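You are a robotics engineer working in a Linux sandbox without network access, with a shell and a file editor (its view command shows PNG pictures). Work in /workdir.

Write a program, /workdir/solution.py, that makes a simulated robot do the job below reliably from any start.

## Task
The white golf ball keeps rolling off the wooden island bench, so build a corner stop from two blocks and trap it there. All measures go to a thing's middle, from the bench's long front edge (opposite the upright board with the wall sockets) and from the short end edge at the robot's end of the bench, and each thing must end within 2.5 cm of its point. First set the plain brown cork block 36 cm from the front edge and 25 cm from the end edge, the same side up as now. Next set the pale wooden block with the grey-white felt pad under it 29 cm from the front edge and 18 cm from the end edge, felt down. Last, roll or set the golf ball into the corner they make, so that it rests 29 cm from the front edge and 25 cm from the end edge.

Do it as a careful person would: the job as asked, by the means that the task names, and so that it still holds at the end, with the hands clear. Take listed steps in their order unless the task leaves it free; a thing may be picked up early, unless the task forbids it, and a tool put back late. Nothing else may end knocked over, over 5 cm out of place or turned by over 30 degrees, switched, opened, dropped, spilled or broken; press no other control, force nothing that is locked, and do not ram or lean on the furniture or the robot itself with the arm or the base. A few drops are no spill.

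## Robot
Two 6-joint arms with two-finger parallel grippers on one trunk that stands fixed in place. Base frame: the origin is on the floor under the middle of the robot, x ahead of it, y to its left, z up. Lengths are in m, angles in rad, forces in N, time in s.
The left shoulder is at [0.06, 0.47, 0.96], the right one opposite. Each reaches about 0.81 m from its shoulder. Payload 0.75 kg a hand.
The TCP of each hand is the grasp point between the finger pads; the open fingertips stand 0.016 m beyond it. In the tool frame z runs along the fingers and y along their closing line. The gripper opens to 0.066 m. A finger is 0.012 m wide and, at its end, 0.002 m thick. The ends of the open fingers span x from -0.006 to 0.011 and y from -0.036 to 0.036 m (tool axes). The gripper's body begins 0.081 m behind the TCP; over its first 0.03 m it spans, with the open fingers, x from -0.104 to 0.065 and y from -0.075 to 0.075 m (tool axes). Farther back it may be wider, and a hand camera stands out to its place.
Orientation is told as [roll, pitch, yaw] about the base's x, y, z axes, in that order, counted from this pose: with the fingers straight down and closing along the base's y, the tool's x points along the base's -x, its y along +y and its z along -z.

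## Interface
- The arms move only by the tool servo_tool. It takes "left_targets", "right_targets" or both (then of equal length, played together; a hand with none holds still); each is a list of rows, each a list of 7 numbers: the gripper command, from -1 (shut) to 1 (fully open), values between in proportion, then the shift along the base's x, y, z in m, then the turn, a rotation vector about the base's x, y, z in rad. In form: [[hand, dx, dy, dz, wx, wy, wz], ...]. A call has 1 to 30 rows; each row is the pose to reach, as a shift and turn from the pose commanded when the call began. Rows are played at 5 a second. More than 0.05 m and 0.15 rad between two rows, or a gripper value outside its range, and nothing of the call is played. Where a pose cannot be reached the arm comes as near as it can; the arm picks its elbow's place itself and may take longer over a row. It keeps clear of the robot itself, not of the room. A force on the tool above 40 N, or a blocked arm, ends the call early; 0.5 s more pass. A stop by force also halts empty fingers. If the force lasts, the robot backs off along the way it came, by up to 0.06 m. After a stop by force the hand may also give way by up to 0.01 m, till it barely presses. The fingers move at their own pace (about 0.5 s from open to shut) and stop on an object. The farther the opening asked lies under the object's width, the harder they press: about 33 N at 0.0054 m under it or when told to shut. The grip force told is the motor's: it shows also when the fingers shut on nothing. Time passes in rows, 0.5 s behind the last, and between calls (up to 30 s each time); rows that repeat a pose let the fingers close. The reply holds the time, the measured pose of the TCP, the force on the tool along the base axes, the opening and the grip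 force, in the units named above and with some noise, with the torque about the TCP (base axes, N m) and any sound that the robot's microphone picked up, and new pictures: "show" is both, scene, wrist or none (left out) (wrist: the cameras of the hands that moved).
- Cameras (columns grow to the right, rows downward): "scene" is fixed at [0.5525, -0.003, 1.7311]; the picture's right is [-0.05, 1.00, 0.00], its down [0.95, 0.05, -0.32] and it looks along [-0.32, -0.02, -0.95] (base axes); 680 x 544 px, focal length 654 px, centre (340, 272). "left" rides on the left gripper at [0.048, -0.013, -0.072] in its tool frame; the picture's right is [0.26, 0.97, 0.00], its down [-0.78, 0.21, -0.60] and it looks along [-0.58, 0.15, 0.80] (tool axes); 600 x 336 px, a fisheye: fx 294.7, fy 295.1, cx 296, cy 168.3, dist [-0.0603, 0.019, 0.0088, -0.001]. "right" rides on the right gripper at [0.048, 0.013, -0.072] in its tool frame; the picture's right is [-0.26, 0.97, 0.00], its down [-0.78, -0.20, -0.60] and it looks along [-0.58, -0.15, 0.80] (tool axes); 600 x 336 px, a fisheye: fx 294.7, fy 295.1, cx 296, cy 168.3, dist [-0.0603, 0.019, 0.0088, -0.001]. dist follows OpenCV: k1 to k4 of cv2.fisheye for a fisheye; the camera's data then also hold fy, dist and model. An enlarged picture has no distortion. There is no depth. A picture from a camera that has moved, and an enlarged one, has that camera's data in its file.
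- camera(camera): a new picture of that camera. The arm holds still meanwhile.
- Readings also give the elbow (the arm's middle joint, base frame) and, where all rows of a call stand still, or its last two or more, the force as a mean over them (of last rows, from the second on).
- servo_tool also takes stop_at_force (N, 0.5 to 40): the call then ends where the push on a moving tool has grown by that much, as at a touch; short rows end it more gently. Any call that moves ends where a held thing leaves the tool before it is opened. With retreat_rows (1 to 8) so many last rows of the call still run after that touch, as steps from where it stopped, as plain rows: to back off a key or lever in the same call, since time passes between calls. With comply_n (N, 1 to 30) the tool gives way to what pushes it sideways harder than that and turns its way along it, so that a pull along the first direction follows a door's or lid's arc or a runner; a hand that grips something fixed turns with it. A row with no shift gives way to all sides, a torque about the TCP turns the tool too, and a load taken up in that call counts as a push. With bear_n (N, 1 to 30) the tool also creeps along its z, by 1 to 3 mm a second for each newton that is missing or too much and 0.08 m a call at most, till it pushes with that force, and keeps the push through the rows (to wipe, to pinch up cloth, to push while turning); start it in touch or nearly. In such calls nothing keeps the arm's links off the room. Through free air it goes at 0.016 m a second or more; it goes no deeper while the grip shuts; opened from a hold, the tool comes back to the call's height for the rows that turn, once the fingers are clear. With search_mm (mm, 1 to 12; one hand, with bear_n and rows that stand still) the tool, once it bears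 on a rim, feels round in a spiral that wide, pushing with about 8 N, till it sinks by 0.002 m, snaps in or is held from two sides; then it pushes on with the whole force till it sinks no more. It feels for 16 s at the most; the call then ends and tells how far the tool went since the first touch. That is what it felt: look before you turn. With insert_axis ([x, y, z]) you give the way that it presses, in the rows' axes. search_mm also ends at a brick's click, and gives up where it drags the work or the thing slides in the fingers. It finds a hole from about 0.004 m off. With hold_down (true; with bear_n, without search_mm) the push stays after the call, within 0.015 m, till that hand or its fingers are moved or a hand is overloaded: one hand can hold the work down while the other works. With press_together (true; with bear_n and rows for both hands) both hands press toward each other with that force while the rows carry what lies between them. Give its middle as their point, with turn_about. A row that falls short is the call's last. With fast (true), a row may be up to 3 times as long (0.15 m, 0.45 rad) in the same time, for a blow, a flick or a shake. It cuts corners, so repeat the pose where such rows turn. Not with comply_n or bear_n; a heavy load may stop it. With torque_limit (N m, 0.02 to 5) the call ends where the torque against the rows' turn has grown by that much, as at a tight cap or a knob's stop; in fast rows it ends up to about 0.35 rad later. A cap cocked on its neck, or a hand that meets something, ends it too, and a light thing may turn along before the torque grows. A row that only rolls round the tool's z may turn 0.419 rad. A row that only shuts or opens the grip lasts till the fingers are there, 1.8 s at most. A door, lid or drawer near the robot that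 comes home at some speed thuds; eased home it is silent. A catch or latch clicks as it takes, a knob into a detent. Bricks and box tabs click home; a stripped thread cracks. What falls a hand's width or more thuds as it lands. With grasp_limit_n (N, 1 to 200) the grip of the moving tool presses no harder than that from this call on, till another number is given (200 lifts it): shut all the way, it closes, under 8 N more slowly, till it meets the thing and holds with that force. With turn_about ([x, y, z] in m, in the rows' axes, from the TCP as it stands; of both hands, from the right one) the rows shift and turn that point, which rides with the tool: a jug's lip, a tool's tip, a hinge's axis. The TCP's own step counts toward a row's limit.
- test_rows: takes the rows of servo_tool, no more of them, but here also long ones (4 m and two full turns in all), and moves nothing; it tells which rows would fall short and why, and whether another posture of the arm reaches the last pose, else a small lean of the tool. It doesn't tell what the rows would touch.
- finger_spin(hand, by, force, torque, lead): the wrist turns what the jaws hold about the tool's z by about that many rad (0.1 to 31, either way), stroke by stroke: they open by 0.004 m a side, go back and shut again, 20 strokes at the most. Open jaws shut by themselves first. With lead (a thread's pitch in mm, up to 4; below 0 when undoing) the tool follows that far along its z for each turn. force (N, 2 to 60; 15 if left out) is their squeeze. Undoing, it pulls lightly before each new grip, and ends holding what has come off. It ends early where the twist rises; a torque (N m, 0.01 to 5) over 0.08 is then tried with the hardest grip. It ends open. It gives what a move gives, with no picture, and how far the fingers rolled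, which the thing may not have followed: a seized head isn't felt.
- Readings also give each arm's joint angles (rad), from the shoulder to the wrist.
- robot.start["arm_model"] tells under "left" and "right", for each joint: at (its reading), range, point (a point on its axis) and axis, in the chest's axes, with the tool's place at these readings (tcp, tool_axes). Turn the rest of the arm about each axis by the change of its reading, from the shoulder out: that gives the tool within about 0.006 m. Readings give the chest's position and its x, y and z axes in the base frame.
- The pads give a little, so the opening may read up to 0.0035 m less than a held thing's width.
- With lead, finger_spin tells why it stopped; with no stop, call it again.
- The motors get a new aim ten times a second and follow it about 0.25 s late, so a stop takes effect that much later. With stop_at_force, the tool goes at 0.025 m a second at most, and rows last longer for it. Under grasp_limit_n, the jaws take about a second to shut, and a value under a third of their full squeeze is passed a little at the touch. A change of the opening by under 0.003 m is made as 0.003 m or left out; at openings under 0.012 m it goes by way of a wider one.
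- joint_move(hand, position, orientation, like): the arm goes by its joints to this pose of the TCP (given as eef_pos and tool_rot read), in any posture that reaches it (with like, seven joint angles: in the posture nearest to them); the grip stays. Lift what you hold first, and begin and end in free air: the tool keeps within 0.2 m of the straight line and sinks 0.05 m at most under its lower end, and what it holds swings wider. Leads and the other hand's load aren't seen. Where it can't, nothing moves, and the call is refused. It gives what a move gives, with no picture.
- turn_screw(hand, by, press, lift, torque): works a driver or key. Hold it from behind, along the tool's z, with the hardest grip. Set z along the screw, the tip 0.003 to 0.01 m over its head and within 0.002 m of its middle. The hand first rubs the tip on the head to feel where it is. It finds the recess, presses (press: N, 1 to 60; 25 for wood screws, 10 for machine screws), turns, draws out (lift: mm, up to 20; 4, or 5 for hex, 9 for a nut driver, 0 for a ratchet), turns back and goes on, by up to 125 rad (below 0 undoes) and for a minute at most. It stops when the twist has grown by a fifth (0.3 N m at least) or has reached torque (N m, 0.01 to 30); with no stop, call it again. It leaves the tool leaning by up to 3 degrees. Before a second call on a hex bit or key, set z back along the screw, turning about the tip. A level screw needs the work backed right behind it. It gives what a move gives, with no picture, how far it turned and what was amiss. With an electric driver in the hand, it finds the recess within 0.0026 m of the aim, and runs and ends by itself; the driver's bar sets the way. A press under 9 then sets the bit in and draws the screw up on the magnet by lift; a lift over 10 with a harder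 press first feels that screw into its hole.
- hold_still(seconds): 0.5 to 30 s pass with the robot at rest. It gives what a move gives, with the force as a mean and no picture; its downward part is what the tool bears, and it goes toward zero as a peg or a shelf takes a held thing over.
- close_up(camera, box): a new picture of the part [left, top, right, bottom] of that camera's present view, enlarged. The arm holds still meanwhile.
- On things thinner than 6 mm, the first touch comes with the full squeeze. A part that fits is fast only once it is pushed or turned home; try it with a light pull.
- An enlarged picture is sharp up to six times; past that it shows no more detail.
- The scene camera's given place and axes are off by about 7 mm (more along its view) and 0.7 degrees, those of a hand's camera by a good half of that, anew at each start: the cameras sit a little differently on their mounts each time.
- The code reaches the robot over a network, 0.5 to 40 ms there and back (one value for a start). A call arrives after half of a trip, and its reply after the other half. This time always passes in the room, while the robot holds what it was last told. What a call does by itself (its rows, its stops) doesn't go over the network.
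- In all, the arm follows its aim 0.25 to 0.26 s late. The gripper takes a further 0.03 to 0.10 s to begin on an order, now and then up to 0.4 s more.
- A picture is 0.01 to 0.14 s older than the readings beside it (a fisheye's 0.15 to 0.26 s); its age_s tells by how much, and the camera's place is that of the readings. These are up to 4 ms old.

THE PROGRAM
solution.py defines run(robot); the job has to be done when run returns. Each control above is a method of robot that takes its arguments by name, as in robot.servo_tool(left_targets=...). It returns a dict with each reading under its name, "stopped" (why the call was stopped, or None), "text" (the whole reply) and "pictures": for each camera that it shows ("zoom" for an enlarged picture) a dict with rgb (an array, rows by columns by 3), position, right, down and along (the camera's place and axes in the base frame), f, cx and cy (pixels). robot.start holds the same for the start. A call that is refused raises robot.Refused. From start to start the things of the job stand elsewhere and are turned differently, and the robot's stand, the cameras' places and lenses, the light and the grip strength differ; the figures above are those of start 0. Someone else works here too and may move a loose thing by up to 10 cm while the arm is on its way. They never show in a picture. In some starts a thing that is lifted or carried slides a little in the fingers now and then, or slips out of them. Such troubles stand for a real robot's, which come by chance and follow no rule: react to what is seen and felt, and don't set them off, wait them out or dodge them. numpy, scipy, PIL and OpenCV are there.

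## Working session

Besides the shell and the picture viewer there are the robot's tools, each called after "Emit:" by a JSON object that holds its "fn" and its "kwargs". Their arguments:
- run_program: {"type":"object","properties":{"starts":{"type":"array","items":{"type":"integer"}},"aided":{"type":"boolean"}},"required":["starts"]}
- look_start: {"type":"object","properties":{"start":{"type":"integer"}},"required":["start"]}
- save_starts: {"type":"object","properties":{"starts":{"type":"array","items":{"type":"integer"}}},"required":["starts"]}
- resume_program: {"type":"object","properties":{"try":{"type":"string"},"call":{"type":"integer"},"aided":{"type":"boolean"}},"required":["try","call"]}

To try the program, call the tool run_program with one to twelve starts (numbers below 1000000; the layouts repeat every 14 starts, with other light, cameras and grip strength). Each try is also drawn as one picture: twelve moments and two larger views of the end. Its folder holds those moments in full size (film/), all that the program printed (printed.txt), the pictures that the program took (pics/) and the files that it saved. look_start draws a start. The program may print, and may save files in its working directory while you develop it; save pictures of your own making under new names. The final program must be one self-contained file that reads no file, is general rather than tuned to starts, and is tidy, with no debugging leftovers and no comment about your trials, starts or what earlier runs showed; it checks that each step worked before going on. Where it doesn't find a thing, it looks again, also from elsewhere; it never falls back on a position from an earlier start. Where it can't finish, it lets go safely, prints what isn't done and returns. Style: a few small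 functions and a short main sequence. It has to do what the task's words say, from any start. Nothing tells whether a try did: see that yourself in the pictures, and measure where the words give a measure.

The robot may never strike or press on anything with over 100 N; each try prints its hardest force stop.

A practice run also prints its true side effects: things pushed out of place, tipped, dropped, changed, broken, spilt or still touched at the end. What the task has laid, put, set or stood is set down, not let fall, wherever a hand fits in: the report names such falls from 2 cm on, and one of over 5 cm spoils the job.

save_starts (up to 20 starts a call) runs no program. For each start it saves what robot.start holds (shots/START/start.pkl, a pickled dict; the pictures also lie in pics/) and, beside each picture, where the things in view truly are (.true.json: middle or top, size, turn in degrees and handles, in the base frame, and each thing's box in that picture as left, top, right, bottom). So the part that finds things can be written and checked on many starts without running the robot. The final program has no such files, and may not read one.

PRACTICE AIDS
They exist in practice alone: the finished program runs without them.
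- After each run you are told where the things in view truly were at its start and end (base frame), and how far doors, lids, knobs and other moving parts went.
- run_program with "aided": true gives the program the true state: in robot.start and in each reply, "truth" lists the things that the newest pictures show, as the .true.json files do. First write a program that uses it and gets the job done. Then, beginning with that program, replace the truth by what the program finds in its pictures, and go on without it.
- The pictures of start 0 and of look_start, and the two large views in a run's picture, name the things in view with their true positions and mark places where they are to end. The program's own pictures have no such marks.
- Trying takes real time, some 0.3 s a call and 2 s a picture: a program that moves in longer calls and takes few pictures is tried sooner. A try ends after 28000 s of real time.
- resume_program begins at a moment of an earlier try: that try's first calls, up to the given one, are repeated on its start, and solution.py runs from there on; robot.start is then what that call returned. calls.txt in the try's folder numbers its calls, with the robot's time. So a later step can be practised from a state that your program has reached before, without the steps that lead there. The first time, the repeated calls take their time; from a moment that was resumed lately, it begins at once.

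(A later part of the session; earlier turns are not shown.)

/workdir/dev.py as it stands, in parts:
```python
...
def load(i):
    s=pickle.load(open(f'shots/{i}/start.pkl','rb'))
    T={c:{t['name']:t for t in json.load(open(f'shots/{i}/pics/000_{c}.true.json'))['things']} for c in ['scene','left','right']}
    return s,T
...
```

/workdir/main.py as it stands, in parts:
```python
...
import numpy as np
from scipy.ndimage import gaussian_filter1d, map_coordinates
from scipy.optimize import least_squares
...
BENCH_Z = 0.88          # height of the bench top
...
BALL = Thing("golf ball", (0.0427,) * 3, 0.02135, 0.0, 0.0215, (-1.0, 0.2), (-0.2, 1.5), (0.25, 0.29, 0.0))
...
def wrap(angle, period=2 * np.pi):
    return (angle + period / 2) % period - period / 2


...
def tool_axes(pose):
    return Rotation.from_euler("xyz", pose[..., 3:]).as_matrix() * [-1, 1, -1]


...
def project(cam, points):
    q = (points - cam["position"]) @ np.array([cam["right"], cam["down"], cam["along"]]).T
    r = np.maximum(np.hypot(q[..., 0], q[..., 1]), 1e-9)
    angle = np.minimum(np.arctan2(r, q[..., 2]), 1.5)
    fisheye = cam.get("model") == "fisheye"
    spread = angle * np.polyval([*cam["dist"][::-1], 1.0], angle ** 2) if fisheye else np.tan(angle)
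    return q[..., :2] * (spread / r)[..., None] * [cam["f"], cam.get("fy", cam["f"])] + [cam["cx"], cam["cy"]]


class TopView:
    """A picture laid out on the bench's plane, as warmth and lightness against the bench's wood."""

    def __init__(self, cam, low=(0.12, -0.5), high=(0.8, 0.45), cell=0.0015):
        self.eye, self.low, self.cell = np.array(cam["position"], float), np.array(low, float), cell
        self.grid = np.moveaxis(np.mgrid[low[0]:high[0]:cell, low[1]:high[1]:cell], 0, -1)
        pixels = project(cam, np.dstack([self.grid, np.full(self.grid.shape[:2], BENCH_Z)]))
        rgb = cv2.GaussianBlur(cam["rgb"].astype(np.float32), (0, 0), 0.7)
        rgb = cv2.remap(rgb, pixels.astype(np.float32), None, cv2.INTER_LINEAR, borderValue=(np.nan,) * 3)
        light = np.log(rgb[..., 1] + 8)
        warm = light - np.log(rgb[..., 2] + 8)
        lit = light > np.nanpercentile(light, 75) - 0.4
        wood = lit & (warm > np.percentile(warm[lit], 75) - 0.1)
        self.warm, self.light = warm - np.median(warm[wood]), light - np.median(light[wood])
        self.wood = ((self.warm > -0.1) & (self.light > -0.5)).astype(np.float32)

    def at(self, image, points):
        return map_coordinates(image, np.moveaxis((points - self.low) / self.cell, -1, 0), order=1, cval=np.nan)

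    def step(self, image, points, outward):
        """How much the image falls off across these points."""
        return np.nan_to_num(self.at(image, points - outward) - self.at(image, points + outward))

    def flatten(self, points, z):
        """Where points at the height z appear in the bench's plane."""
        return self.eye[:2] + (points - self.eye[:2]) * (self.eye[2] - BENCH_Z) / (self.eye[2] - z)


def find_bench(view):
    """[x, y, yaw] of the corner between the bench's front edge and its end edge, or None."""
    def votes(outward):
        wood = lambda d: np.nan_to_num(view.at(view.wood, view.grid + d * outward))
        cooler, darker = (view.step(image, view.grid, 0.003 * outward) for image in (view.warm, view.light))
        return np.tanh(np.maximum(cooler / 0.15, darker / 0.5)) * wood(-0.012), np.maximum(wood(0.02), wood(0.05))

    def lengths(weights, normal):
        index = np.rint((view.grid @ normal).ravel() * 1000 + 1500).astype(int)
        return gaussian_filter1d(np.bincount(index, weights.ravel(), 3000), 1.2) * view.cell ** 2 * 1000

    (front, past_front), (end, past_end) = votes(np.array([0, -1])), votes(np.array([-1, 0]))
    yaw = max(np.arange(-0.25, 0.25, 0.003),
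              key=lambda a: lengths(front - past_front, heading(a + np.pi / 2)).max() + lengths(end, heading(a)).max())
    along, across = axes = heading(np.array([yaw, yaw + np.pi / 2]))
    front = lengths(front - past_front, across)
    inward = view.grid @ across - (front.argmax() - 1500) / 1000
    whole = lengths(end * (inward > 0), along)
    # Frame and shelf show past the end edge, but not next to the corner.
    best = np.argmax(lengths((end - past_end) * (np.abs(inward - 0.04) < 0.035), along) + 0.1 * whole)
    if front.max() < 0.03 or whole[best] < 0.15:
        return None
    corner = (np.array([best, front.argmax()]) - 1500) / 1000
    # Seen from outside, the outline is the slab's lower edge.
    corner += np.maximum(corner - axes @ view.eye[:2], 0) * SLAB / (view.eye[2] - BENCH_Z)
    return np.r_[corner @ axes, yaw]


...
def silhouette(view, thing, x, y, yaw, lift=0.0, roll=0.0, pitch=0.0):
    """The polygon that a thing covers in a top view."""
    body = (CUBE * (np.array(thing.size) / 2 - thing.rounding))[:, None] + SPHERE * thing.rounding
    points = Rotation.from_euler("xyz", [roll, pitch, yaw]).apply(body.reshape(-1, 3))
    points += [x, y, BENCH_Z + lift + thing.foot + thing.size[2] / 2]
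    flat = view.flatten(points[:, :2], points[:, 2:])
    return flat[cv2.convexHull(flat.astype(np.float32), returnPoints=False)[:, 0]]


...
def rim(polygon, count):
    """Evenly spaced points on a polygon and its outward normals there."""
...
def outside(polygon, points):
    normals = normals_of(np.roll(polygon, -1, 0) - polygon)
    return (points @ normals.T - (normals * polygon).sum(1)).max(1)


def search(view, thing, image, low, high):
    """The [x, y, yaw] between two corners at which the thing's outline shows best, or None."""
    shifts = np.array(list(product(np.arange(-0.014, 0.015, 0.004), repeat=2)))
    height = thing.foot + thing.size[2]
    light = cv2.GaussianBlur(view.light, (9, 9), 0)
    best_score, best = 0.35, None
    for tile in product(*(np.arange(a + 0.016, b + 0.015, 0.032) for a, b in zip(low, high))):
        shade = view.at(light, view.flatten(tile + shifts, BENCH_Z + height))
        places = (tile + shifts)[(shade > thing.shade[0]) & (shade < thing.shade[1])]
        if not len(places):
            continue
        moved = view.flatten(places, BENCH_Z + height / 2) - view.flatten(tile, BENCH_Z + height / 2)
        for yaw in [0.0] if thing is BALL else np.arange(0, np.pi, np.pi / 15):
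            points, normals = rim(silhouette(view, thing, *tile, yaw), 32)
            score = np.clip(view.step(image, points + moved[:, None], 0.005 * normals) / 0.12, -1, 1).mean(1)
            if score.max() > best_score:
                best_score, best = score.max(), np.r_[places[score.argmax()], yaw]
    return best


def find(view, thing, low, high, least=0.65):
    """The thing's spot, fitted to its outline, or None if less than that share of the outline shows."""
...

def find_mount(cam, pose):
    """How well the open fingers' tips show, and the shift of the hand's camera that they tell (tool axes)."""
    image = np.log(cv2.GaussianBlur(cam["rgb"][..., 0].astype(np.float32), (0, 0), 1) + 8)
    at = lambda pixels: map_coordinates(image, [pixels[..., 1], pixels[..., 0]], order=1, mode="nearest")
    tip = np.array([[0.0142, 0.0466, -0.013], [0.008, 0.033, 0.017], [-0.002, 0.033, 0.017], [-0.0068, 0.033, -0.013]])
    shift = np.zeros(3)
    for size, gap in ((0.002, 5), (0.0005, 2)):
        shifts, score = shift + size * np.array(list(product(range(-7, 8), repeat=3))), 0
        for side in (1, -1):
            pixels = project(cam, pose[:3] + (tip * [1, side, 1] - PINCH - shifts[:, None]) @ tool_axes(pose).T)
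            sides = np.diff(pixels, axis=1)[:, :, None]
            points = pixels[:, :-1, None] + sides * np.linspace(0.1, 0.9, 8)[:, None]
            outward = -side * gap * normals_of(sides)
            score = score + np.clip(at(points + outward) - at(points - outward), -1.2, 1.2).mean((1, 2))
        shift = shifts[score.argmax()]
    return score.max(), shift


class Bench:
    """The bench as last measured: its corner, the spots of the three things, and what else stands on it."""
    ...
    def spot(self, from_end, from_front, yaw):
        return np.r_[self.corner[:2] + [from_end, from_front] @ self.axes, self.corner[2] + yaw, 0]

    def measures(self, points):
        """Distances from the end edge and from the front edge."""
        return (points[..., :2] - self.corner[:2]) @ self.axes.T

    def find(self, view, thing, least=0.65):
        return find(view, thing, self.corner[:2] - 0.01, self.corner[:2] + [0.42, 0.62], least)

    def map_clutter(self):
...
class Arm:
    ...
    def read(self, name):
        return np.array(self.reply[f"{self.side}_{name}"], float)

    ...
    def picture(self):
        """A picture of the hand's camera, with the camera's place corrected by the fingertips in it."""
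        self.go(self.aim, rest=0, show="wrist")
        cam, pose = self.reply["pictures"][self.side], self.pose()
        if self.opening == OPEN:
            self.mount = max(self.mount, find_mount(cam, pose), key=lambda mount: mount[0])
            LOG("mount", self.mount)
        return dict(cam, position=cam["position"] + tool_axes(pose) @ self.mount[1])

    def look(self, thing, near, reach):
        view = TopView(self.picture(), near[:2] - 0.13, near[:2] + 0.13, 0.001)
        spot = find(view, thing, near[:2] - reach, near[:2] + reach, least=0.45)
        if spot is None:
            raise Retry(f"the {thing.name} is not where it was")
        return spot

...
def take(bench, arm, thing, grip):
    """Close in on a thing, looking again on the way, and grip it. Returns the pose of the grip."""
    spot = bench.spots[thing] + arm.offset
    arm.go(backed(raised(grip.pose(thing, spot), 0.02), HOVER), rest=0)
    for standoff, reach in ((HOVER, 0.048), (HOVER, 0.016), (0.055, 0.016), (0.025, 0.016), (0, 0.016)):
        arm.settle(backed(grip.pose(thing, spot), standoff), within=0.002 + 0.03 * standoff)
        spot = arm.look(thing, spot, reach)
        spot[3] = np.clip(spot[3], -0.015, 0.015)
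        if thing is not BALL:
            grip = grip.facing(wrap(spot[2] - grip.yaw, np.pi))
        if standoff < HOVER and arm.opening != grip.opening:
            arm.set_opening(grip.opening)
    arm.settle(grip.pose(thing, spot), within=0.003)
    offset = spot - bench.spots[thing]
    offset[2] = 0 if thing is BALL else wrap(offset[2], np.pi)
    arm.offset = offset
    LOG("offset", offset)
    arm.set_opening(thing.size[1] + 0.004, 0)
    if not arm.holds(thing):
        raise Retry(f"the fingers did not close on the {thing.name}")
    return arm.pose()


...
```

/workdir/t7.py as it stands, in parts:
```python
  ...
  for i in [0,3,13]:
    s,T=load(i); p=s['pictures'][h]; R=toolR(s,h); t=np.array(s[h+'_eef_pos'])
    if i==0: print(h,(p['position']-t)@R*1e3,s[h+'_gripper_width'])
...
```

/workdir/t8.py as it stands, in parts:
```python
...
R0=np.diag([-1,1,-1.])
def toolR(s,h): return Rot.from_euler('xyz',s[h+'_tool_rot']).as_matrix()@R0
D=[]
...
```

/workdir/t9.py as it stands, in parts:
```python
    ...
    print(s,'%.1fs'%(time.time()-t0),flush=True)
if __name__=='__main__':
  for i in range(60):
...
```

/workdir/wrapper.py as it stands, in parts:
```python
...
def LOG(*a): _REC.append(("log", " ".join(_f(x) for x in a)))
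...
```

```bash
cd /workdir && python3 show.py runs/007_start2 | head -40; cat wrapper.py; cat show.py; ls runs/007_start2 runs/007_start2/pics | head -30
```

```text
0    TRUE C (0.365, -0.113, 0.897, -90.0, 0)
0    TRUE F (0.329, 0.06, 0.899, 0.0, 0)
0    TRUE B (0.353, -0.033, 0.901, 0, 0)
5 fit cork block [ 0.3575 -0.1288 1.5553 -0.0175 0.1241 0.0043] 0.811
5 fit felt block [ 0.3205 0.0462 -0.0094 -0.0166 0.0029 -0.0041] 1.000
5 fit golf ball [ 0.3482 -0.0464 -0.0375 -0.0005 0.0001 -0.002 ] 1.000
5 bench [ 0.2472 -0.2835 -0.01 ] {cork block: ([0.1088 0.1558] [ 0.3575 -0.1288 1.5553 -0.  ]), felt block: ([0.07  0.3304] [ 0.3205 0.0462 -0.0094 -0.  ]), golf ball: ([0.0987 0.2381] [ 0.3482 -0.0464 -0.0375 -0.  ])}
5 move cork block [ 0.5008 0.074 -0.01  0.  ] <left yaw -91 lean 30 ahead -0.012 open 0.066> <left yaw -1 lean 30 ahead -0.012 open 0.063>
8 mount (1.3478262 [ 0.0055 -0.0015 -0.001 ])
8 fit cork block [ 0.3675 -0.1118 1.5783 -0.0086 -0.0003 0.0097] 0.911
12 mount (1.4944137 [ 0.006 -0.0015 -0.001 ])
12 fit cork block [ 0.3678 -0.1165 1.5715 -0.0112 0.0085 -0.0007] 0.844
15 mount (1.7234734 [ 0.006 -0.0015 -0.0015])
15 fit cork block [ 0.366 -0.1167 1.5495 -0.0035 0.0542 0.1652] 0.556
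17 mount (1.838592 [ 0.006 -0.0015 -0.0015])
17 fit cork block [ 0.3661 -0.1148 1.5622 -0.0045 0.1994 0.0154] 0.678
19 mount (1.838592 [ 0.006 -0.0015 -0.0015])
19 fit cork block [ 0.3678 -0.1144 1.6054 0.0026 0.0228 0.014 ] 0.300
23 fit cork block [ 0.3577 -0.1289 1.5535 -0.0178 0.0733 0.0051] 0.822
23 fit felt block [ 0.3202 0.0462 -0.0028 -0.0166 0.0038 -0.0038] 1.000
23 fit golf ball [ 0.3483 -0.0464 -0.0059 -0.0009 0.0006 -0.0004] 1.000
23 bench [ 0.2472 -0.2835 -0.01 ] {cork block: ([0.109 0.1556] [ 0.3577 -0.1289 1.5535 -0.  ]), felt block: ([0.0698 0.3304] [ 0.3202 0.0462 -0.0028 -0.  ]), golf ball: ([0.0988 0.2381] [ 0.3483 -0.0464 -0.0059 -0.  ])}
23 move cork block [ 0.5008 0.074 -0.01  0.  ] <left yaw -91 lean 30 ahead -0.012 open 0.066> <left yaw -1 lean 30 ahead -0.012 open 0.063>
26 mount (1.838592 [ 0.006 -0.0015 -0.0015])
26 fit cork block [ 0.3679 -0.1132 1.5748 -0.0107 0.0118 0.0435] 0.822
30 mount (1.838592 [ 0.006 -0.0015 -0.0015])
30 fit cork block [ 0.3678 -0.117  1.5744 -0.0106 0.0191 -0.02 ] 0.778
34 mount (1.838592 [ 0.006 -0.0015 -0.0015])
34 fit cork block [ 0.3668 -0.115  1.5798 -0.0068 0.0278 -0.0253] 0.678
37 mount (1.8793949 [ 0.0055 -0.0015 -0.001 ])
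37 fit cork block [ 0.3776 -0.1127 1.9897 -0.0026 -0.0204 -0.1091] 0.400
41 fit cork block [ 0.3574 -0.1291 1.5512 -0.0181 0.1089 0.0056] 0.844
41 fit felt block [ 0.3205 0.0463 -0.0029 -0.0163 0.0034 -0.0047] 1.000
41 fit golf ball [ 0.3483 -0.0464 -0.048 -0.001 -0.   0.0007] 1.000
41 bench [ 0.2472 -0.2835 -0.01 ] {cork block: ([0.1087 0.1555] [ 0.3574 -0.1291 1.5512 -0.  ]), felt block: ([0.07  0.3306] [ 0.3205 0.0463 -0.0029 -0.  ]), golf ball: ([0.0987 0.2381] [ 0.3483 -0.0464 -0.048 -0.  ])}
41 move cork block [ 0.5008 0.074 -0.01  0.  ] <left yaw -91 lean 30 ahead -0.012 open 0.066> <left yaw -1 lean 30 ahead -0.012 open 0.063>
47 mount (1.8793949 [ 0.0055 -0.0015 -0.001 ])
47 fit cork block [ 0.3675 -0.1124 1.5768 -0.0085 0.0054 0.0089] 0.967
49 mount (1.8793949 [ 0.0055 -0.0015 -0.001 ])
49 fit cork block [ 0.3676 -0.1151 1.5831 -0.0099 0.0201 -0.0154] 0.911


import pickle as _p, time as _t
_REC = []
def _f(v):
    if isinstance(v, np.ndarray): return np.array2string(v, precision=4 if np.abs(v).max() < 2 else 1, suppress_small=True)
    if isinstance(v, dict): return "{" + ", ".join(f"{k}: {_f(x)}" for k, x in v.items()) + "}"
    if isinstance(v, tuple): return "(" + " ".join(_f(x) for x in v) + ")"
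    if isinstance(v, Grip): return f"<{v.side} yaw {np.degrees(v.yaw):.0f} lean {np.degrees(v.lean):.0f} ahead {v.ahead} open {v.opening:.3f}>"
    if isinstance(v, float): return f"{v:.3f}"
    return str(v)
def LOG(*a): _REC.append(("log", " ".join(_f(x) for x in a)))
class _Spy:
    def __init__(s, robot): s._r = robot; s.start = robot.start; s.Refused = robot.Refused; _REC.append(("start", {}, robot.start))
    def __getattr__(s, n):
        def call(**kw):
            r = getattr(s._r, n)(**kw); _REC.append((n, kw, r)); return r
        return call
_run = run
def run(robot):
    t0 = _t.process_time()
    try: _run(_Spy(robot))
    finally:
        LOG("cpu", _t.process_time() - t0)
        _p.dump(_REC, open("log.pkl", "wb"))
import pickle,sys,numpy as np
SH={'waxing cork':'C','felt block':'F','golf ball':'B'}
L=pickle.load(open(sys.argv[1]+'/log.pkl','rb')); flt=sys.argv[2].split(',') if len(sys.argv)>2 else None
last={};n=0;t=0
for e in L:
    if e[0]=='log':
        if not flt or e[1].split()[0] in flt: print(n,e[1].replace('  ',' '))
        continue
    if e[0]!='start': n+=1
    r=e[2]
    if r.get('stopped'): print(n,'STOP',r['stopped'])
    if 'sound' in r['text']: print(n,[l for l in r['text'].split('\n') if 'sound' in l])
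    for th in r.get('truth') or []:
        if th['name'] in SH:
            v=(*th['centre'],th['yaw'] if th['name']!='golf ball' else 0,th.get('tilt') if th['name']!='golf ball' else 0)
            if last.get(th['name'])!=v: print(n,'   TRUE',SH[th['name']],v); last[th['name']]=v
runs/007_start2:
calls.txt
film
film.png
log.pkl
pics
printed.txt
solution.py

runs/007_start2/pics:
000_left.json
000_left.png
000_right.json
000_right.png
000_scene.json
000_scene.png
006_scene.json
006_scene.png
010_left.json
010_left.png
015_left.json
015_left.png
018_left.json
018_left.png
021_left.json
021_left.png
023_left.json
023_left.png
028_scene.json
028_scene.png
```

```bash
cd /workdir && sed -n 322,345p main.py && cat > mont.py <<'EOF'
import sys,cv2,numpy as np,glob
# mont.py out cols files...
out,cols,*fs=sys.argv[1:]; cols=int(cols)
ims=[cv2.imread(f) for f in fs]
h=max(i.shape[0] for i in ims); w=max(i.shape[1] for i in ims)
ims=[cv2.copyMakeBorder(i,0,h-i.shape[0],0,w-i.shape[1],cv2.BORDER_CONSTANT) for i in ims]
for i,f in zip(ims,fs): cv2.putText(i,f.split('/')[-1],(5,15),0,0.5,(0,0,255),1)
while len(ims)%cols: ims.append(np.zeros_like(ims[0]))
cv2.imwrite(out,np.vstack([np.hstack(ims[i:i+cols]) for i in range(0,len(ims),cols)]))
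EOF
python3 mont.py pics/m.png 2 runs/007_start2/pics/0{10,15,18,21,23}_left.png runs/007_start2/pics/006_scene.png
```

```text
def backed(pose, standoff):
    """The pose drawn back along the fingers, and a little to the camera's side so that the thing stays in view."""
    return pose + np.r_[tool_axes(pose) @ [0.2 * standoff, 0, -standoff], 0, 0, 0]


def stretch(side, poses):
    poses = np.array(poses)
    return np.linalg.norm(poses[:, :3] - WRIST * tool_axes(poses)[..., 2] - SHOULDER[side], axis=1).max()


def grips(bench, arm, thing, spot, widest):
    """All the ways in which this arm can take or leave a thing at a spot, with their costs."""
    outward = np.arctan2(*(spot[:2] - SHOULDER[arm.side][:2])[::-1])
    turns = np.linspace(-1.5, 1.5, 11) if thing is BALL else wrap(spot[2] - outward + np.array([0, np.pi]))
    costs = {}
    for turn, lean, ahead in product(turns, np.radians(range(0, 36, 5)), [0] if thing is BALL else [0, -0.012, 0.012]):
        grip = Grip(arm.side, outward + turn, lean, ahead)
        pose = grip.pose(thing, spot + arm.offset)
        far = stretch(arm.side, [raised(pose, LIFT), backed(pose, HOVER)])
        if abs(turn) > 2.0 or far > REACH:
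            continue
        way_in = [backed(grip.pose(thing, spot), standoff) for standoff in (0, 0.015, 0.03, 0.05)]
        room = bench.clearance(hand_points(way_in, widest), thing)
```

View /workdir/pics/m.png

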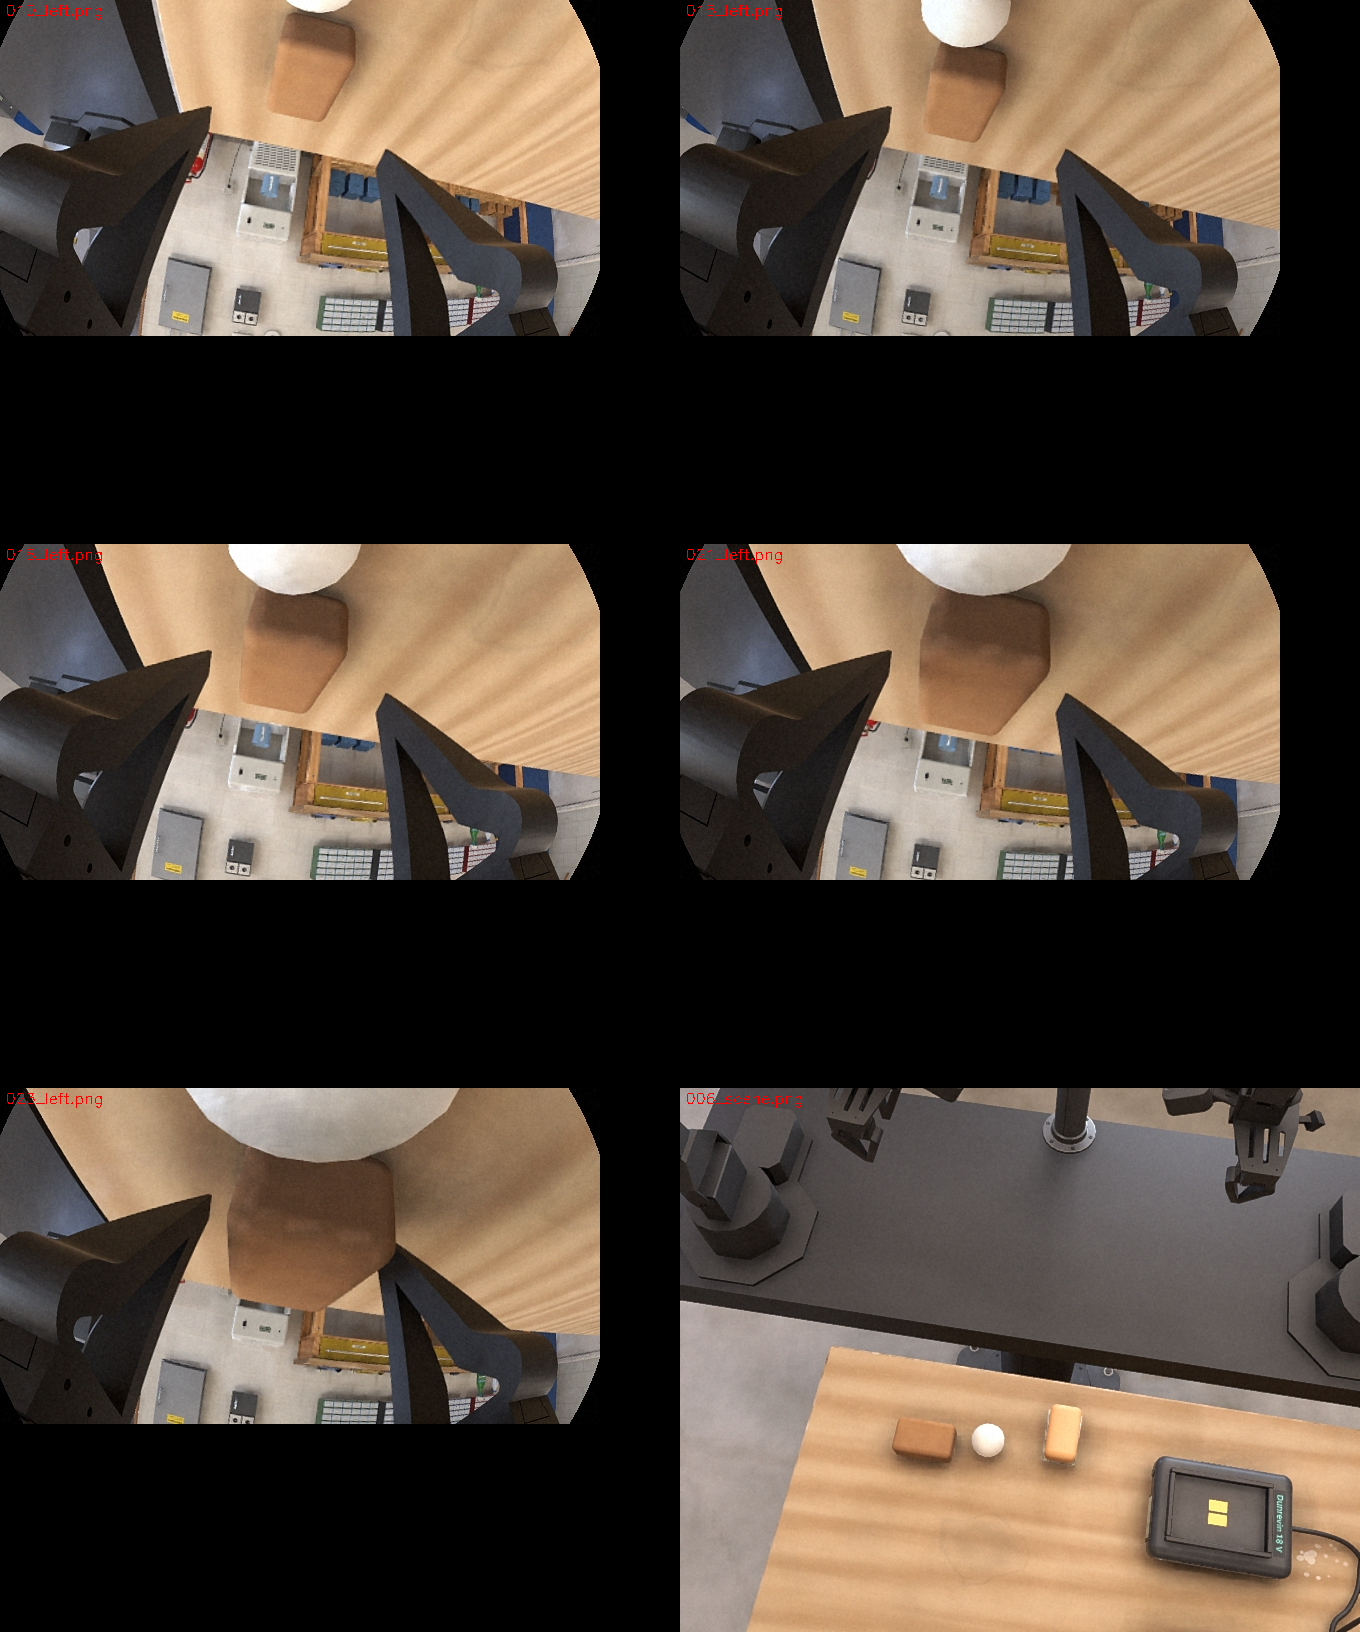

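```bash
cd /workdir && grep -n "def thing_points" -A 22 main.py
```

```text
297:def thing_points(thing, spots):
298-    """Points round the lower part of a thing, at each of several spots."""
299-    ring = heading(np.linspace(0, 2 * np.pi, 24, endpoint=False))
300-    if thing is not BALL:
301-        ring = ring / np.abs(ring).max(1, keepdims=True)
302-    ring = ring * hull_size(thing)[:2] / 2
303-    body = np.vstack([np.c_[ring * scale, np.full(24, z)] for scale, z in ((0, 0), (0.7 if thing is BALL else 1, 0.006), (1, 0.02))])
304-    spots = np.atleast_2d(spots)
305-    turned = body @ Rotation.from_euler("z", -spots[:, 2:3]).as_matrix()
306-    return turned + np.c_[spots[:, :2], BENCH_Z + spots[:, 3]][:, None]
307-
308-
309-def hand_points(poses, opening):
310-    """Points on the fingers, the hand's camera and the gripper's body, at each of several poses."""
311-    fingers = [(x * (0.006 + 0.19 * up), side * (opening / 2 + out * (0.003 + 0.45 * up)), 0.011 - up)
312-               for up, x, side, out in product(np.arange(0, 0.08, 0.008), (-1, 0, 1), (-1, 1), (0, 1))]
313-    camera = list(product((0.036, 0.054), (-0.022, 0, 0.022), (-0.071,)))
314-    body = list(product(np.linspace(-0.107, 0.062, 6), np.linspace(-0.075, 0.075, 7), (-0.086,)))
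315-    poses = np.atleast_2d(poses)
316-    return poses[:, None, :3] + np.array(fingers + camera + body) @ tool_axes(poses).transpose(0, 2, 1)
317-
318-
319-def raised(pose, height):
```

```bash
cd /workdir && cp main.py main_v1.py && python3 - <<'EOF'
s=open('main.py').read()
a=s.index('class TopView:'); b=s.index('def find_bench(view):')
s=s[:a]+'''def mesh(low, high, cell):
    return np.moveaxis(np.mgrid[low[0]:high[0]:cell, low[1]:high[1]:cell], 0, -1)


def level(points, height=0.0):
    """Points of the bench's plane as points in space, at a height over it."""
    return np.insert(points, 2, BENCH_Z + height, axis=-1)


class View:
    """A picture laid out on a plane, as warmth and lightness against the bench's wood.

    The plane is the bench's, or else it goes through a given point and faces the camera.
    """

    def __init__(self, cam, corner=None, facing=None):
        self.cam, self.eye = cam, np.array(cam["position"], float)
        if facing is None:
            self.origin, self.axes, self.cell = np.array([0, 0, BENCH_Z]), np.eye(3), 0.0015
            self.grid = mesh((0.12, -0.5), (0.8, 0.45), self.cell)
        else:
            turn, _ = Rotation.align_vectors([[0, 0, 1]], [self.eye - facing])
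            self.origin, self.axes, self.cell = facing, turn.as_matrix(), 0.001
            self.grid = mesh((-0.12, -0.12), (0.12, 0.12), self.cell)
        warm, light = self.colours(level(self.grid if corner is None else corner[:2] + mesh((0, 0), (0.45, 0.45), 0.003)))
        lit = light > np.nanpercentile(light, 75) - 0.4
        wood = lit & (warm > np.percentile(warm[lit], 75) - 0.1)
        self.warm, self.light = self.colours(self.origin + self.grid @ self.axes[:2])
        self.warm -= np.median(warm[wood])
        self.light -= np.median(light[wood])

    def colours(self, points):
        rgb = cv2.GaussianBlur(self.cam["rgb"].astype(np.float32), (0, 0), 0.7)
        rgb = cv2.remap(rgb, project(self.cam, points).astype(np.float32), None, cv2.INTER_LINEAR, borderValue=(np.nan,) * 3)
        light = np.log(rgb[..., 1] + 8)
        return light - np.log(rgb[..., 2] + 8), light

    def at(self, image, points):
        return map_coordinates(image, np.moveaxis((points - self.grid[0, 0]) / self.cell, -1, 0), order=1, cval=np.nan)

    def step(self, image, points, outward):
        """How much the image falls off across these points."""
        return np.nan_to_num(self.at(image, points - outward) - self.at(image, points + outward))

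    def flatten(self, points):
        """Where points in space appear in the plane."""
        eye, rays = self.axes @ (self.eye - self.origin), (points - self.eye) @ self.axes.T
        return eye[:2] - rays[..., :2] * eye[2] / np.minimum(rays[..., 2:], -0.005)


'''+s[b:]
s=s.replace('''        wood = lambda d: np.nan_to_num(view.at(view.wood, view.grid + d * outward))
''','''        wood = lambda d: np.nan_to_num(view.at(wooden, view.grid + d * outward))
''').replace('''    def votes(outward):''','''    wooden = ((view.warm > -0.1) & (view.light > -0.5)).astype(np.float32)

    def votes(outward):''')
s=s.replace("flat = view.flatten(points[:, :2], points[:, 2:])","flat = view.flatten(points)")
s=s.replace("view.flatten(tile + shifts, BENCH_Z + height)","view.flatten(level(tile + shifts, height))")
s=s.replace("moved = view.flatten(places, BENCH_Z + height / 2) - view.flatten(tile, BENCH_Z + height / 2)","moved = view.flatten(level(places, height / 2)) - view.flatten(level(np.array(tile), height / 2))")
s=s.replace("view = TopView(self.picture(), near[:2] - 0.13, near[:2] + 0.13, 0.001)","view = View(self.picture(), corner, level(near[:2], 0.02))")
s=s.replace("def look(self, thing, near, reach):","def look(self, corner, thing, near, reach):").replace("arm.look(thing, spot, reach)","arm.look(bench.corner, thing, spot, reach)")
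s=s.replace("TopView(","View(").replace("in a top view","in a view")
open('main.py','w').write(s)
EOF
cat > replay.py <<'EOF'
"""replay.py RUN out.png first count : refit hand pictures of a run, draw"""
import sys,pickle,numpy as np,cv2,re
import main as M
msgs=[]
M.LOG=lambda *a: msgs.append(a)
def vis(view,thing,fit=None,txt=''):
    img=thing.tint[0]*view.warm+thing.tint[1]*view.light
    pts=view.origin+view.grid@view.axes[:2]
    rgb=cv2.remap(view.cam['rgb'],M.project(view.cam,pts).astype(np.float32),None,cv2.INTER_LINEAR)[...,::-1].copy()
    g=cv2.cvtColor(np.clip(128+np.nan_to_num(img)*300,0,255).astype(np.uint8),cv2.COLOR_GRAY2BGR)
    if fit is not None:
        p=(M.silhouette(view,thing,*fit)-view.grid[0,0])/view.cell
        cv2.polylines(rgb,[np.rint(p[:,::-1]*8).astype(np.int32)],True,(0,255,0),1,cv2.LINE_AA,3)
    cv2.putText(rgb,txt,(3,12),0,0.4,(0,0,255),1)
    return np.hstack([rgb,g])
def looks(run):
    L=pickle.load(open(run+'/log.pkl','rb')); n=0; cam=None; corner=None; mount={}
    num=lambda s: np.array([float(x) for x in re.findall(r'-?\d+\.\d*(?:e-?\d+)?',s)])
    for e in L:
        if e[0]=='log':
            t=e[1]
            if t.startswith('bench'): corner=num(t)[:3]
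            if t.startswith('mount') and cam is not None: mount[side]=num(t)[1:4]
            if t.startswith('look') and cam is not None:
                th=[x for x in M.THINGS if x.name in t][0]; v=num(t)
                pose=np.r_[rep[side+'_eef_pos'],rep[side+'_tool_rot']]
                yield n,dict(cam,position=cam['position']+M.tool_axes(pose)@mount.get(side,np.zeros(3))),corner,th,v,rep
            if t.startswith('fit') and cam is not None and 'old' in sys.argv:
                th=[x for x in M.THINGS if x.name in t][0]; v=num(t)
                pose=np.r_[rep[side+'_eef_pos'],rep[side+'_tool_rot']]
                yield n,dict(cam,position=cam['position']+M.tool_axes(pose)@mount.get(side,np.zeros(3))),corner,th,np.r_[0.367,-0.115,0,0,0.016],rep
            continue
        if e[0]!='start': n+=1
        p=e[2].get('pictures') or {}
        cam=None
        for s in('left','right'):
            if s in p and e[0]!='start': cam,side,rep=p[s],s,e[2]
if __name__=='__main__':
    first,count=int(sys.argv[3]),int(sys.argv[4]); ims=[]
    for n,cam,corner,th,v,rep in looks(sys.argv[1]):
        if n<first: continue
        near,reach=v[:4],v[4]
        view=M.View(cam,corner,M.level(near[:2],0.02)); msgs.clear()
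        M.find(view,th,near[:2]-reach,near[:2]+reach,0.45)
        fit,share=(msgs[-1][2],msgs[-1][3]) if msgs else (None,0)
        print(n,th.name,None if fit is None else fit.round(4),round(share,2))
        ims.append(vis(view,th,fit,f'{n} {share:.2f}'))
        if len(ims)>=count: break
    while len(ims)%3: ims.append(ims[0]*0)
    cv2.imwrite(sys.argv[2],np.vstack([np.hstack(ims[i:i+3]) for i in range(0,len(ims),3)]))
EOF
python3 replay.py runs/007_start2 pics/m.png 0 12 old 2>&1 | tail -20
```

```text
8 cork block [ 0.3676 -0.1114  1.5823 -0.0086 -0.0094  0.0114] 0.91
12 cork block [ 0.3682 -0.1178  1.5747 -0.012   0.0216  0.0071] 0.79
15 cork block [ 0.367  -0.1146  1.5944 -0.002   0.0264  0.1641] 0.64
17 cork block [ 0.367  -0.1144  1.6032 -0.0048  0.061  -0.013 ] 0.78
19 cork block [ 0.3696 -0.1225  1.4412 -0.0065  0.13   -0.0162] 0.66
26 cork block [ 0.3679 -0.1124  1.5886 -0.01    0.0121  0.0269] 0.88
30 cork block [ 0.3679 -0.1166  1.5862 -0.0103  0.0433 -0.0236] 0.83
34 cork block [ 0.3674 -0.1148  1.6033 -0.0067  0.0207 -0.0373] 0.83
37 cork block [ 3.7770e-01 -1.1280e-01  1.9899e+00 -1.2000e-03 -6.9000e-03 -5.7500e-02] 0.64
47 cork block [ 0.3676 -0.1122  1.5811 -0.0086  0.0058  0.018 ] 0.94
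49 cork block [ 0.3677 -0.1145  1.5935 -0.0096  0.0275 -0.0131] 0.91
53 cork block [ 0.3672 -0.1178  1.5767 -0.0071  0.272   0.0623] 0.73
```

View /workdir/pics/m.png

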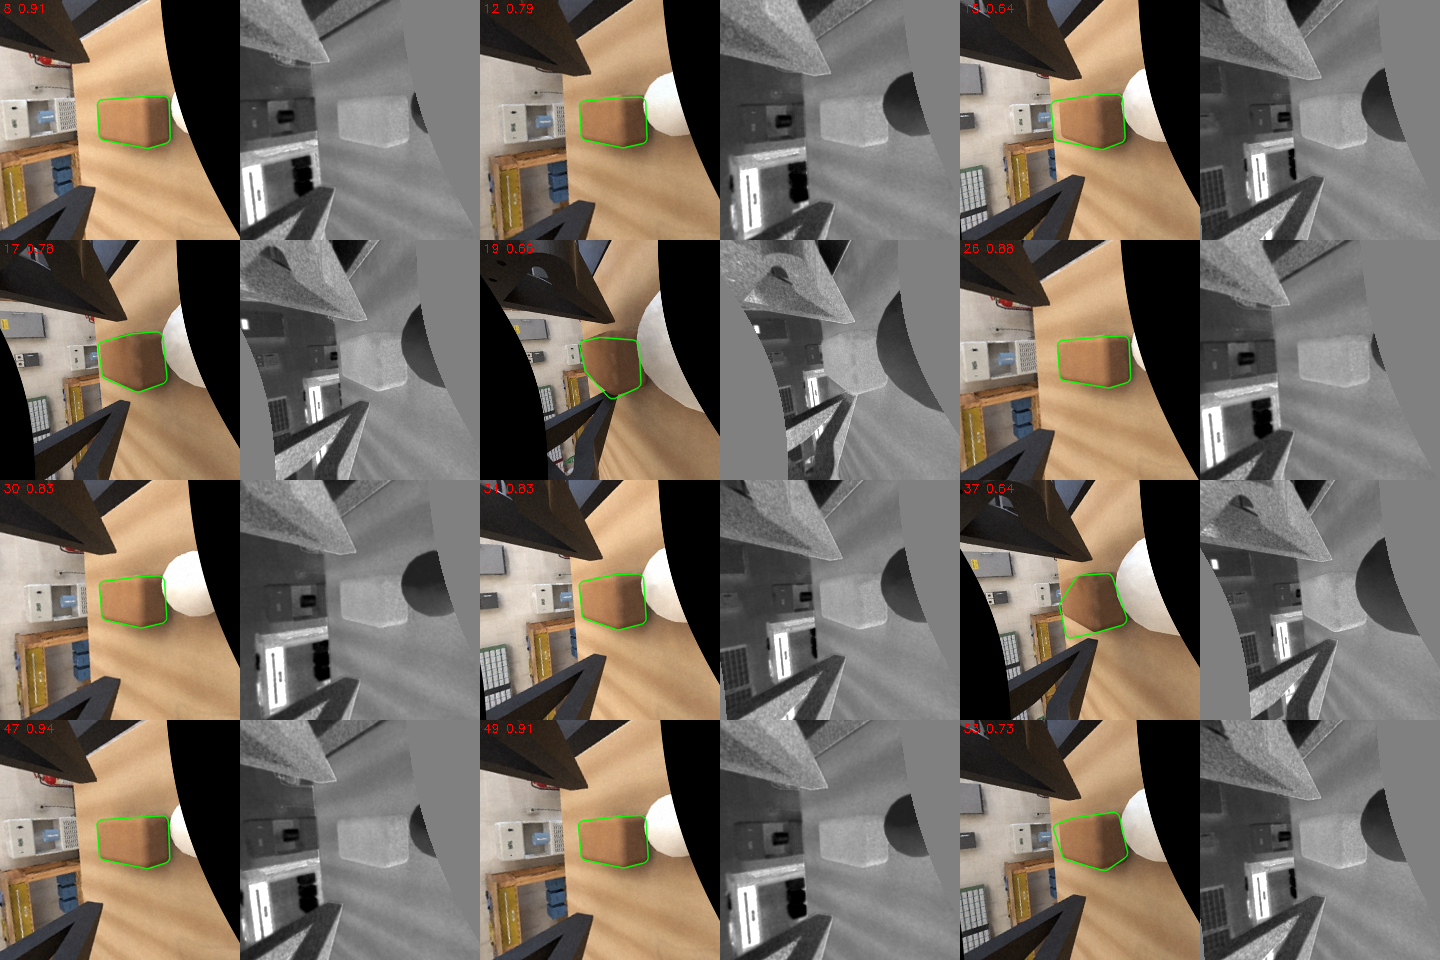

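```bash
cd /workdir && python3 - <<'EOF'
s=open('main.py').read()
a=s.index('def search(view'); b=s.index('def find_mount(')
s=s[:a]+'''def search(view, thing, low, high):
    """The spot between two corners at which the thing's outline shows best, or None."""
    shifts = np.array(list(product(np.arange(-0.014, 0.015, 0.004), repeat=2)))
    height = thing.foot + thing.size[2]
    image, light = view.tinted(thing), cv2.GaussianBlur(view.light, (9, 9), 0)
    best_score, best = 0.35, None
    for tile in map(np.array, product(*(np.arange(a + 0.016, b + 0.015, 0.032) for a, b in zip(low, high)))):
        shade = view.at(light, view.flatten(level(tile + shifts, height)))
        places = (tile + shifts)[(shade > thing.shade[0]) & (shade < thing.shade[1])]
        if not len(places):
            continue
        moved = view.flatten(level(places, height / 2)) - view.flatten(level(tile, height / 2))
        for yaw in [0.0] if thing is BALL else np.arange(0, np.pi, np.pi / 15):
            points, normals = rim(silhouette(view, thing, *tile, yaw), 32)
            score = np.clip(view.step(image, points + moved[:, None], 0.005 * normals) / 0.12, -1, 1).mean(1)
            if score.max() > best_score:
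                best_score, best = score.max(), np.r_[places[score.argmax()], yaw, 0]
    return best


def fit_outline(view, thing, start, least):
    """The spot near `start` that fits the thing's outline, or None if less than that share of the outline shows."""
    if start is None:
        return None
    image, start = view.tinted(thing), np.r_[start, 0, 0]
    fit = start
    for reach in (0.010, 0.007, 0.005, 0.003):
        points, normals = rim(silhouette(view, thing, *fit), 90)
        along = np.arange(-reach, reach, 0.00025)
        rays = points[:, None] + along[:, None] * normals[:, None]
        steps = view.step(image, rays, 1.5 * view.cell * normals[:, None])
        steps = np.minimum(steps, 0.12) * (steps == maximum_filter1d(steps, 17))
        edge = rays[np.arange(len(rays)), (steps * (2 - np.abs(along) / reach)).argmax(1)]
        clear = (steps.max(1) > 0.04) & (view.at(view.light, edge + 0.004 * normals) > -0.75)
        if clear.mean() < 0.3:
            return None
        misfit = lambda p: np.r_[np.arcsinh(outside(silhouette(view, thing, *p), edge[clear]) / view.cell),
                                 (p - start) / [0.01, 0.01, 0.1, 0.004, 0.025, 0.025]]
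        fit = least_squares(misfit, fit, x_scale=[0.01, 0.01, 0.2, 0.01, 0.2, 0.2], max_nfev=10).x
    share = np.mean(clear & (np.abs(outside(silhouette(view, thing, *fit), edge)) < 0.002))
    LOG("fit", thing.name, fit, share)
    return fit[:4] if share >= least else None


'''+s[b:]
s=s.replace("gaussian_filter1d, map_coordinates","gaussian_filter1d, map_coordinates, maximum_filter1d")
s=s.replace('''    def at(self, image, points):''','''    def tinted(self, thing):
        return thing.tint[0] * self.warm + thing.tint[1] * self.light

    def at(self, image, points):''')
s=s.replace('''        return find(view, thing, self.corner[:2] - 0.01, self.corner[:2] + [0.42, 0.62], least)
''','''        spot = fit_outline(view, thing, search(view, thing, self.corner[:2] - 0.01, self.corner[:2] + [0.42, 0.62]), least)
        return None if spot is None else np.r_[view.flatten(level(spot[:2], spot[3])), spot[2], 0]
''')
open('main.py','w').write(s)
s=open('replay.py').read()
s=s.replace("        M.find(view,th,near[:2]-reach,near[:2]+reach,0.45)\n","""        if 'old' in sys.argv: near=prev if n not in (8,26,47) else near; reach=0.048 if n in (8,26,47) else 0
        prev=M.fit_outline(view,th,M.search(view,th,near[:2]-reach,near[:2]+reach) if reach else near,0)
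""")
open('replay.py','w').write(s)
EOF
python3 replay.py runs/007_start2 pics/m.png 0 12 old 2>&1 | tail -20; cat dev.py; cat t9.py | head -50
```

```text
8 cork block [ 3.6760e-01 -1.1160e-01  1.5822e+00 -8.2000e-03 -1.2000e-03  2.2000e-03] 0.92
12 cork block [ 0.3679 -0.1159  1.5854 -0.0107  0.0184 -0.0052] 0.83
15 cork block [ 0.3671 -0.1145  1.5925 -0.0068  0.0133 -0.0239] 0.83
17 cork block [ 0.3671 -0.114   1.6023 -0.005   0.0126 -0.0228] 0.79
19 cork block [ 0.3668 -0.114   1.5852 -0.004  -0.0094 -0.0113] 0.67
26 cork block [ 0.3677 -0.1117  1.588  -0.009   0.0077  0.0158] 0.87
30 cork block [ 0.3677 -0.1155  1.5869 -0.0098  0.0208 -0.0196] 0.82
34 cork block [ 0.3673 -0.1141  1.5952 -0.0066  0.0165 -0.0293] 0.84
37 cork block [ 0.3669 -0.1147  1.5881 -0.0051  0.0067 -0.0133] 0.73
47 cork block [ 0.3675 -0.112   1.5822 -0.0083  0.0019  0.0142] 0.97
49 cork block [ 0.3676 -0.1141  1.5946 -0.0094  0.0192 -0.0134] 0.93
53 cork block [ 0.367  -0.1147  1.5976 -0.0068  0.0141 -0.0358] 0.8
import pickle, json, numpy as np, cv2, glob
from scipy.spatial.transform import Rotation as Rot
from scipy.optimize import least_squares
def camR(p): return np.array([p['right'],p['down'],p['along']],float).T
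def proj(p,P,R=None,t=None):
    R=camR(p) if R is None else R; t=np.array(p['position']) if t is None else t
    q=(np.asarray(P)-t)@R
    if p.get('model')=='fisheye':
        r=np.hypot(q[...,0],q[...,1]); th=np.arctan2(r,q[...,2]); k=p['dist']
        d=th*(1+k[0]*th**2+k[1]*th**4+k[2]*th**6+k[3]*th**8)/np.maximum(r,1e-9)
        return np.stack([p['cx']+p['f']*q[...,0]*d,p['cy']+p['fy']*q[...,1]*d],-1)
    return np.stack([p['cx']+p['f']*q[...,0]/q[...,2],p['cy']+p['f']*q[...,1]/q[...,2]],-1)
def load(i):
    s=pickle.load(open(f'shots/{i}/start.pkl','rb'))
    T={c:{t['name']:t for t in json.load(open(f'shots/{i}/pics/000_{c}.true.json'))['things']} for c in ['scene','left','right']}
    return s,T
def corners(t):
    c=np.array(t['centre']); s=np.array(t['size'])/2
    if t['name']=='golf ball':
        v=np.random.RandomState(0).randn(3000,3); v/=np.linalg.norm(v,axis=1)[:,None]; return c+v*.02135
    g=np.array([[a,b,d] for a in(-1,1) for b in(-1,1) for d in(-1,1)])*s
    return c+Rot.from_euler('z',t['yaw'],degrees=True).apply(g)
from dev import *
from vision import *
import time,sys
np.set_printoptions(precision=1,suppress=True,linewidth=200)
N={CORK:'waxing cork',FELT:'felt block',BALL:'golf ball'}
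def one(tag,p,A):
    ch=A['pack charger']['centre']; o=np.array([ch[0]-.15,ch[1]-.543])
    t0=time.time()
    v=TopView(p,(.12,-.5),(.8,.45),.0015)
    b,sc=find_bench(v)
    if b is None: print(tag,'none'); return
    ax=heading(np.array([b[2],b[2]+np.pi/2]))
    s=f"{tag} eye{p['position'][0]:5.2f} {sc[0]:.0f} {sc[1]:.0f} {sc[2]:.2f} {(b[:2]-o)*1e3} {np.degrees(b[2]):.1f} |"
    for th,n in list(N.items())[:1]:
        pose,score,share=find(v,th,b[:2]-.0,b[:2]+[.35,.55])
        if pose is None: s+=' none |'; continue
        e=(ax@(pose[:2]-b[:2])-(np.array(A[n]['centre'][:2])-o))*1e3
        s+=f" {e[0]:.0f},{e[1]:.0f} {score:.2f} {share:.2f} |"
    print(s,'%.1fs'%(time.time()-t0),flush=True)
if __name__=='__main__':
  for i in range(60):
    s,T=load(i); A={}; [A.update(T[k]) for k in T]
    one(i,s['pictures']['scene'],A)
```

```bash
cd /workdir && nproc && cat > t12.py <<'EOF'
from dev import *
import main as M, sys, time
from multiprocessing import Pool
msgs=[]; M.LOG=lambda *a: msgs.append(a)
N={M.CORK:'waxing cork',M.FELT:'felt block',M.BALL:'golf ball'}
def one(i):
    s,T=load(i); A={}; [A.update(T[k]) for k in T]
    ch=A['pack charger']['centre']; o=np.array([ch[0]-.15,ch[1]-.543])
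    v=M.View(s['pictures']['scene']); c=M.find_bench(v)
    if c is None: return f'{i} nobench',[]
    b=M.Bench(v,c); out=f'{i}'; E=[]
    for k,(th,n) in enumerate(N.items()):
        msgs.clear(); sp=b.find(v,th); sh=msgs[-1][3] if msgs else 0
        if sp is None: out+=f' | none {sh:.2f}'; continue
        if n not in A: out+=f' | FALSE {sh:.2f}'; continue
        e=(b.measures(sp)-(np.array(A[n]['centre'][:2])-o))*1e3; dy=np.degrees(M.wrap(sp[2]-c[2]-np.radians(A[n]['yaw']),np.pi))*(k<2)
        out+=f' | {e[0]:.0f},{e[1]:.0f} {dy:.0f} {sh:.2f}'; E.append((k,*e,dy,sh))
    return out,E
if __name__=='__main__':
    R=Pool(4).map(one,range(60)); E=np.array(sum((r[1] for r in R),[]))
    for r in R:
        if 'FALSE' in r[0] or any(np.hypot(e[1],e[2]+4)>6 or abs(e[3])>4 for e in r[1]) or '-v' in sys.argv: print(r[0])
    for k in range(3):
        e=E[E[:,0]==k]; print(k,len(e),np.median(e[:,1:],0).round(2),e[:,1:].std(0).round(2))
    print([r[0].split()[0] for r in R if 'nobench' in r[0]])
EOF
OMP_NUM_THREADS=1 python3 t12.py 2>&1 | tail -40
```

```text
2
1 | none 0.54 | -7,-1 -0 1.00 | -7,-1 -0 1.00
4 | -52,-2 0 0.76 | -53,-5 -0 0.97 | -53,-5 -0 1.00
22 | -0,-2 -0 1.00 | -1,3 -0 0.80 | 0,-0 0 1.00
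38 | -4,-8 -0 1.00 | -3,-10 -1 0.83 | -2,-7 -0 0.83
57 | -6,-6 -0 1.00 | -5,-6 0 1.00 | -6,-6 -0 1.00
0 43 [-0.59 -4.16 -0.2   0.98] [8.03 1.51 0.76 0.09]
1 45 [-1.33 -2.6  -0.15  1.  ] [7.79 2.79 0.42 0.08]
2 42 [-1.37 -3.65  0.    1.  ] [8.05 1.92 0.   0.08]
['2', '3', '9', '10', '15', '19', '20', '37', '40', '44', '49', '59']
```

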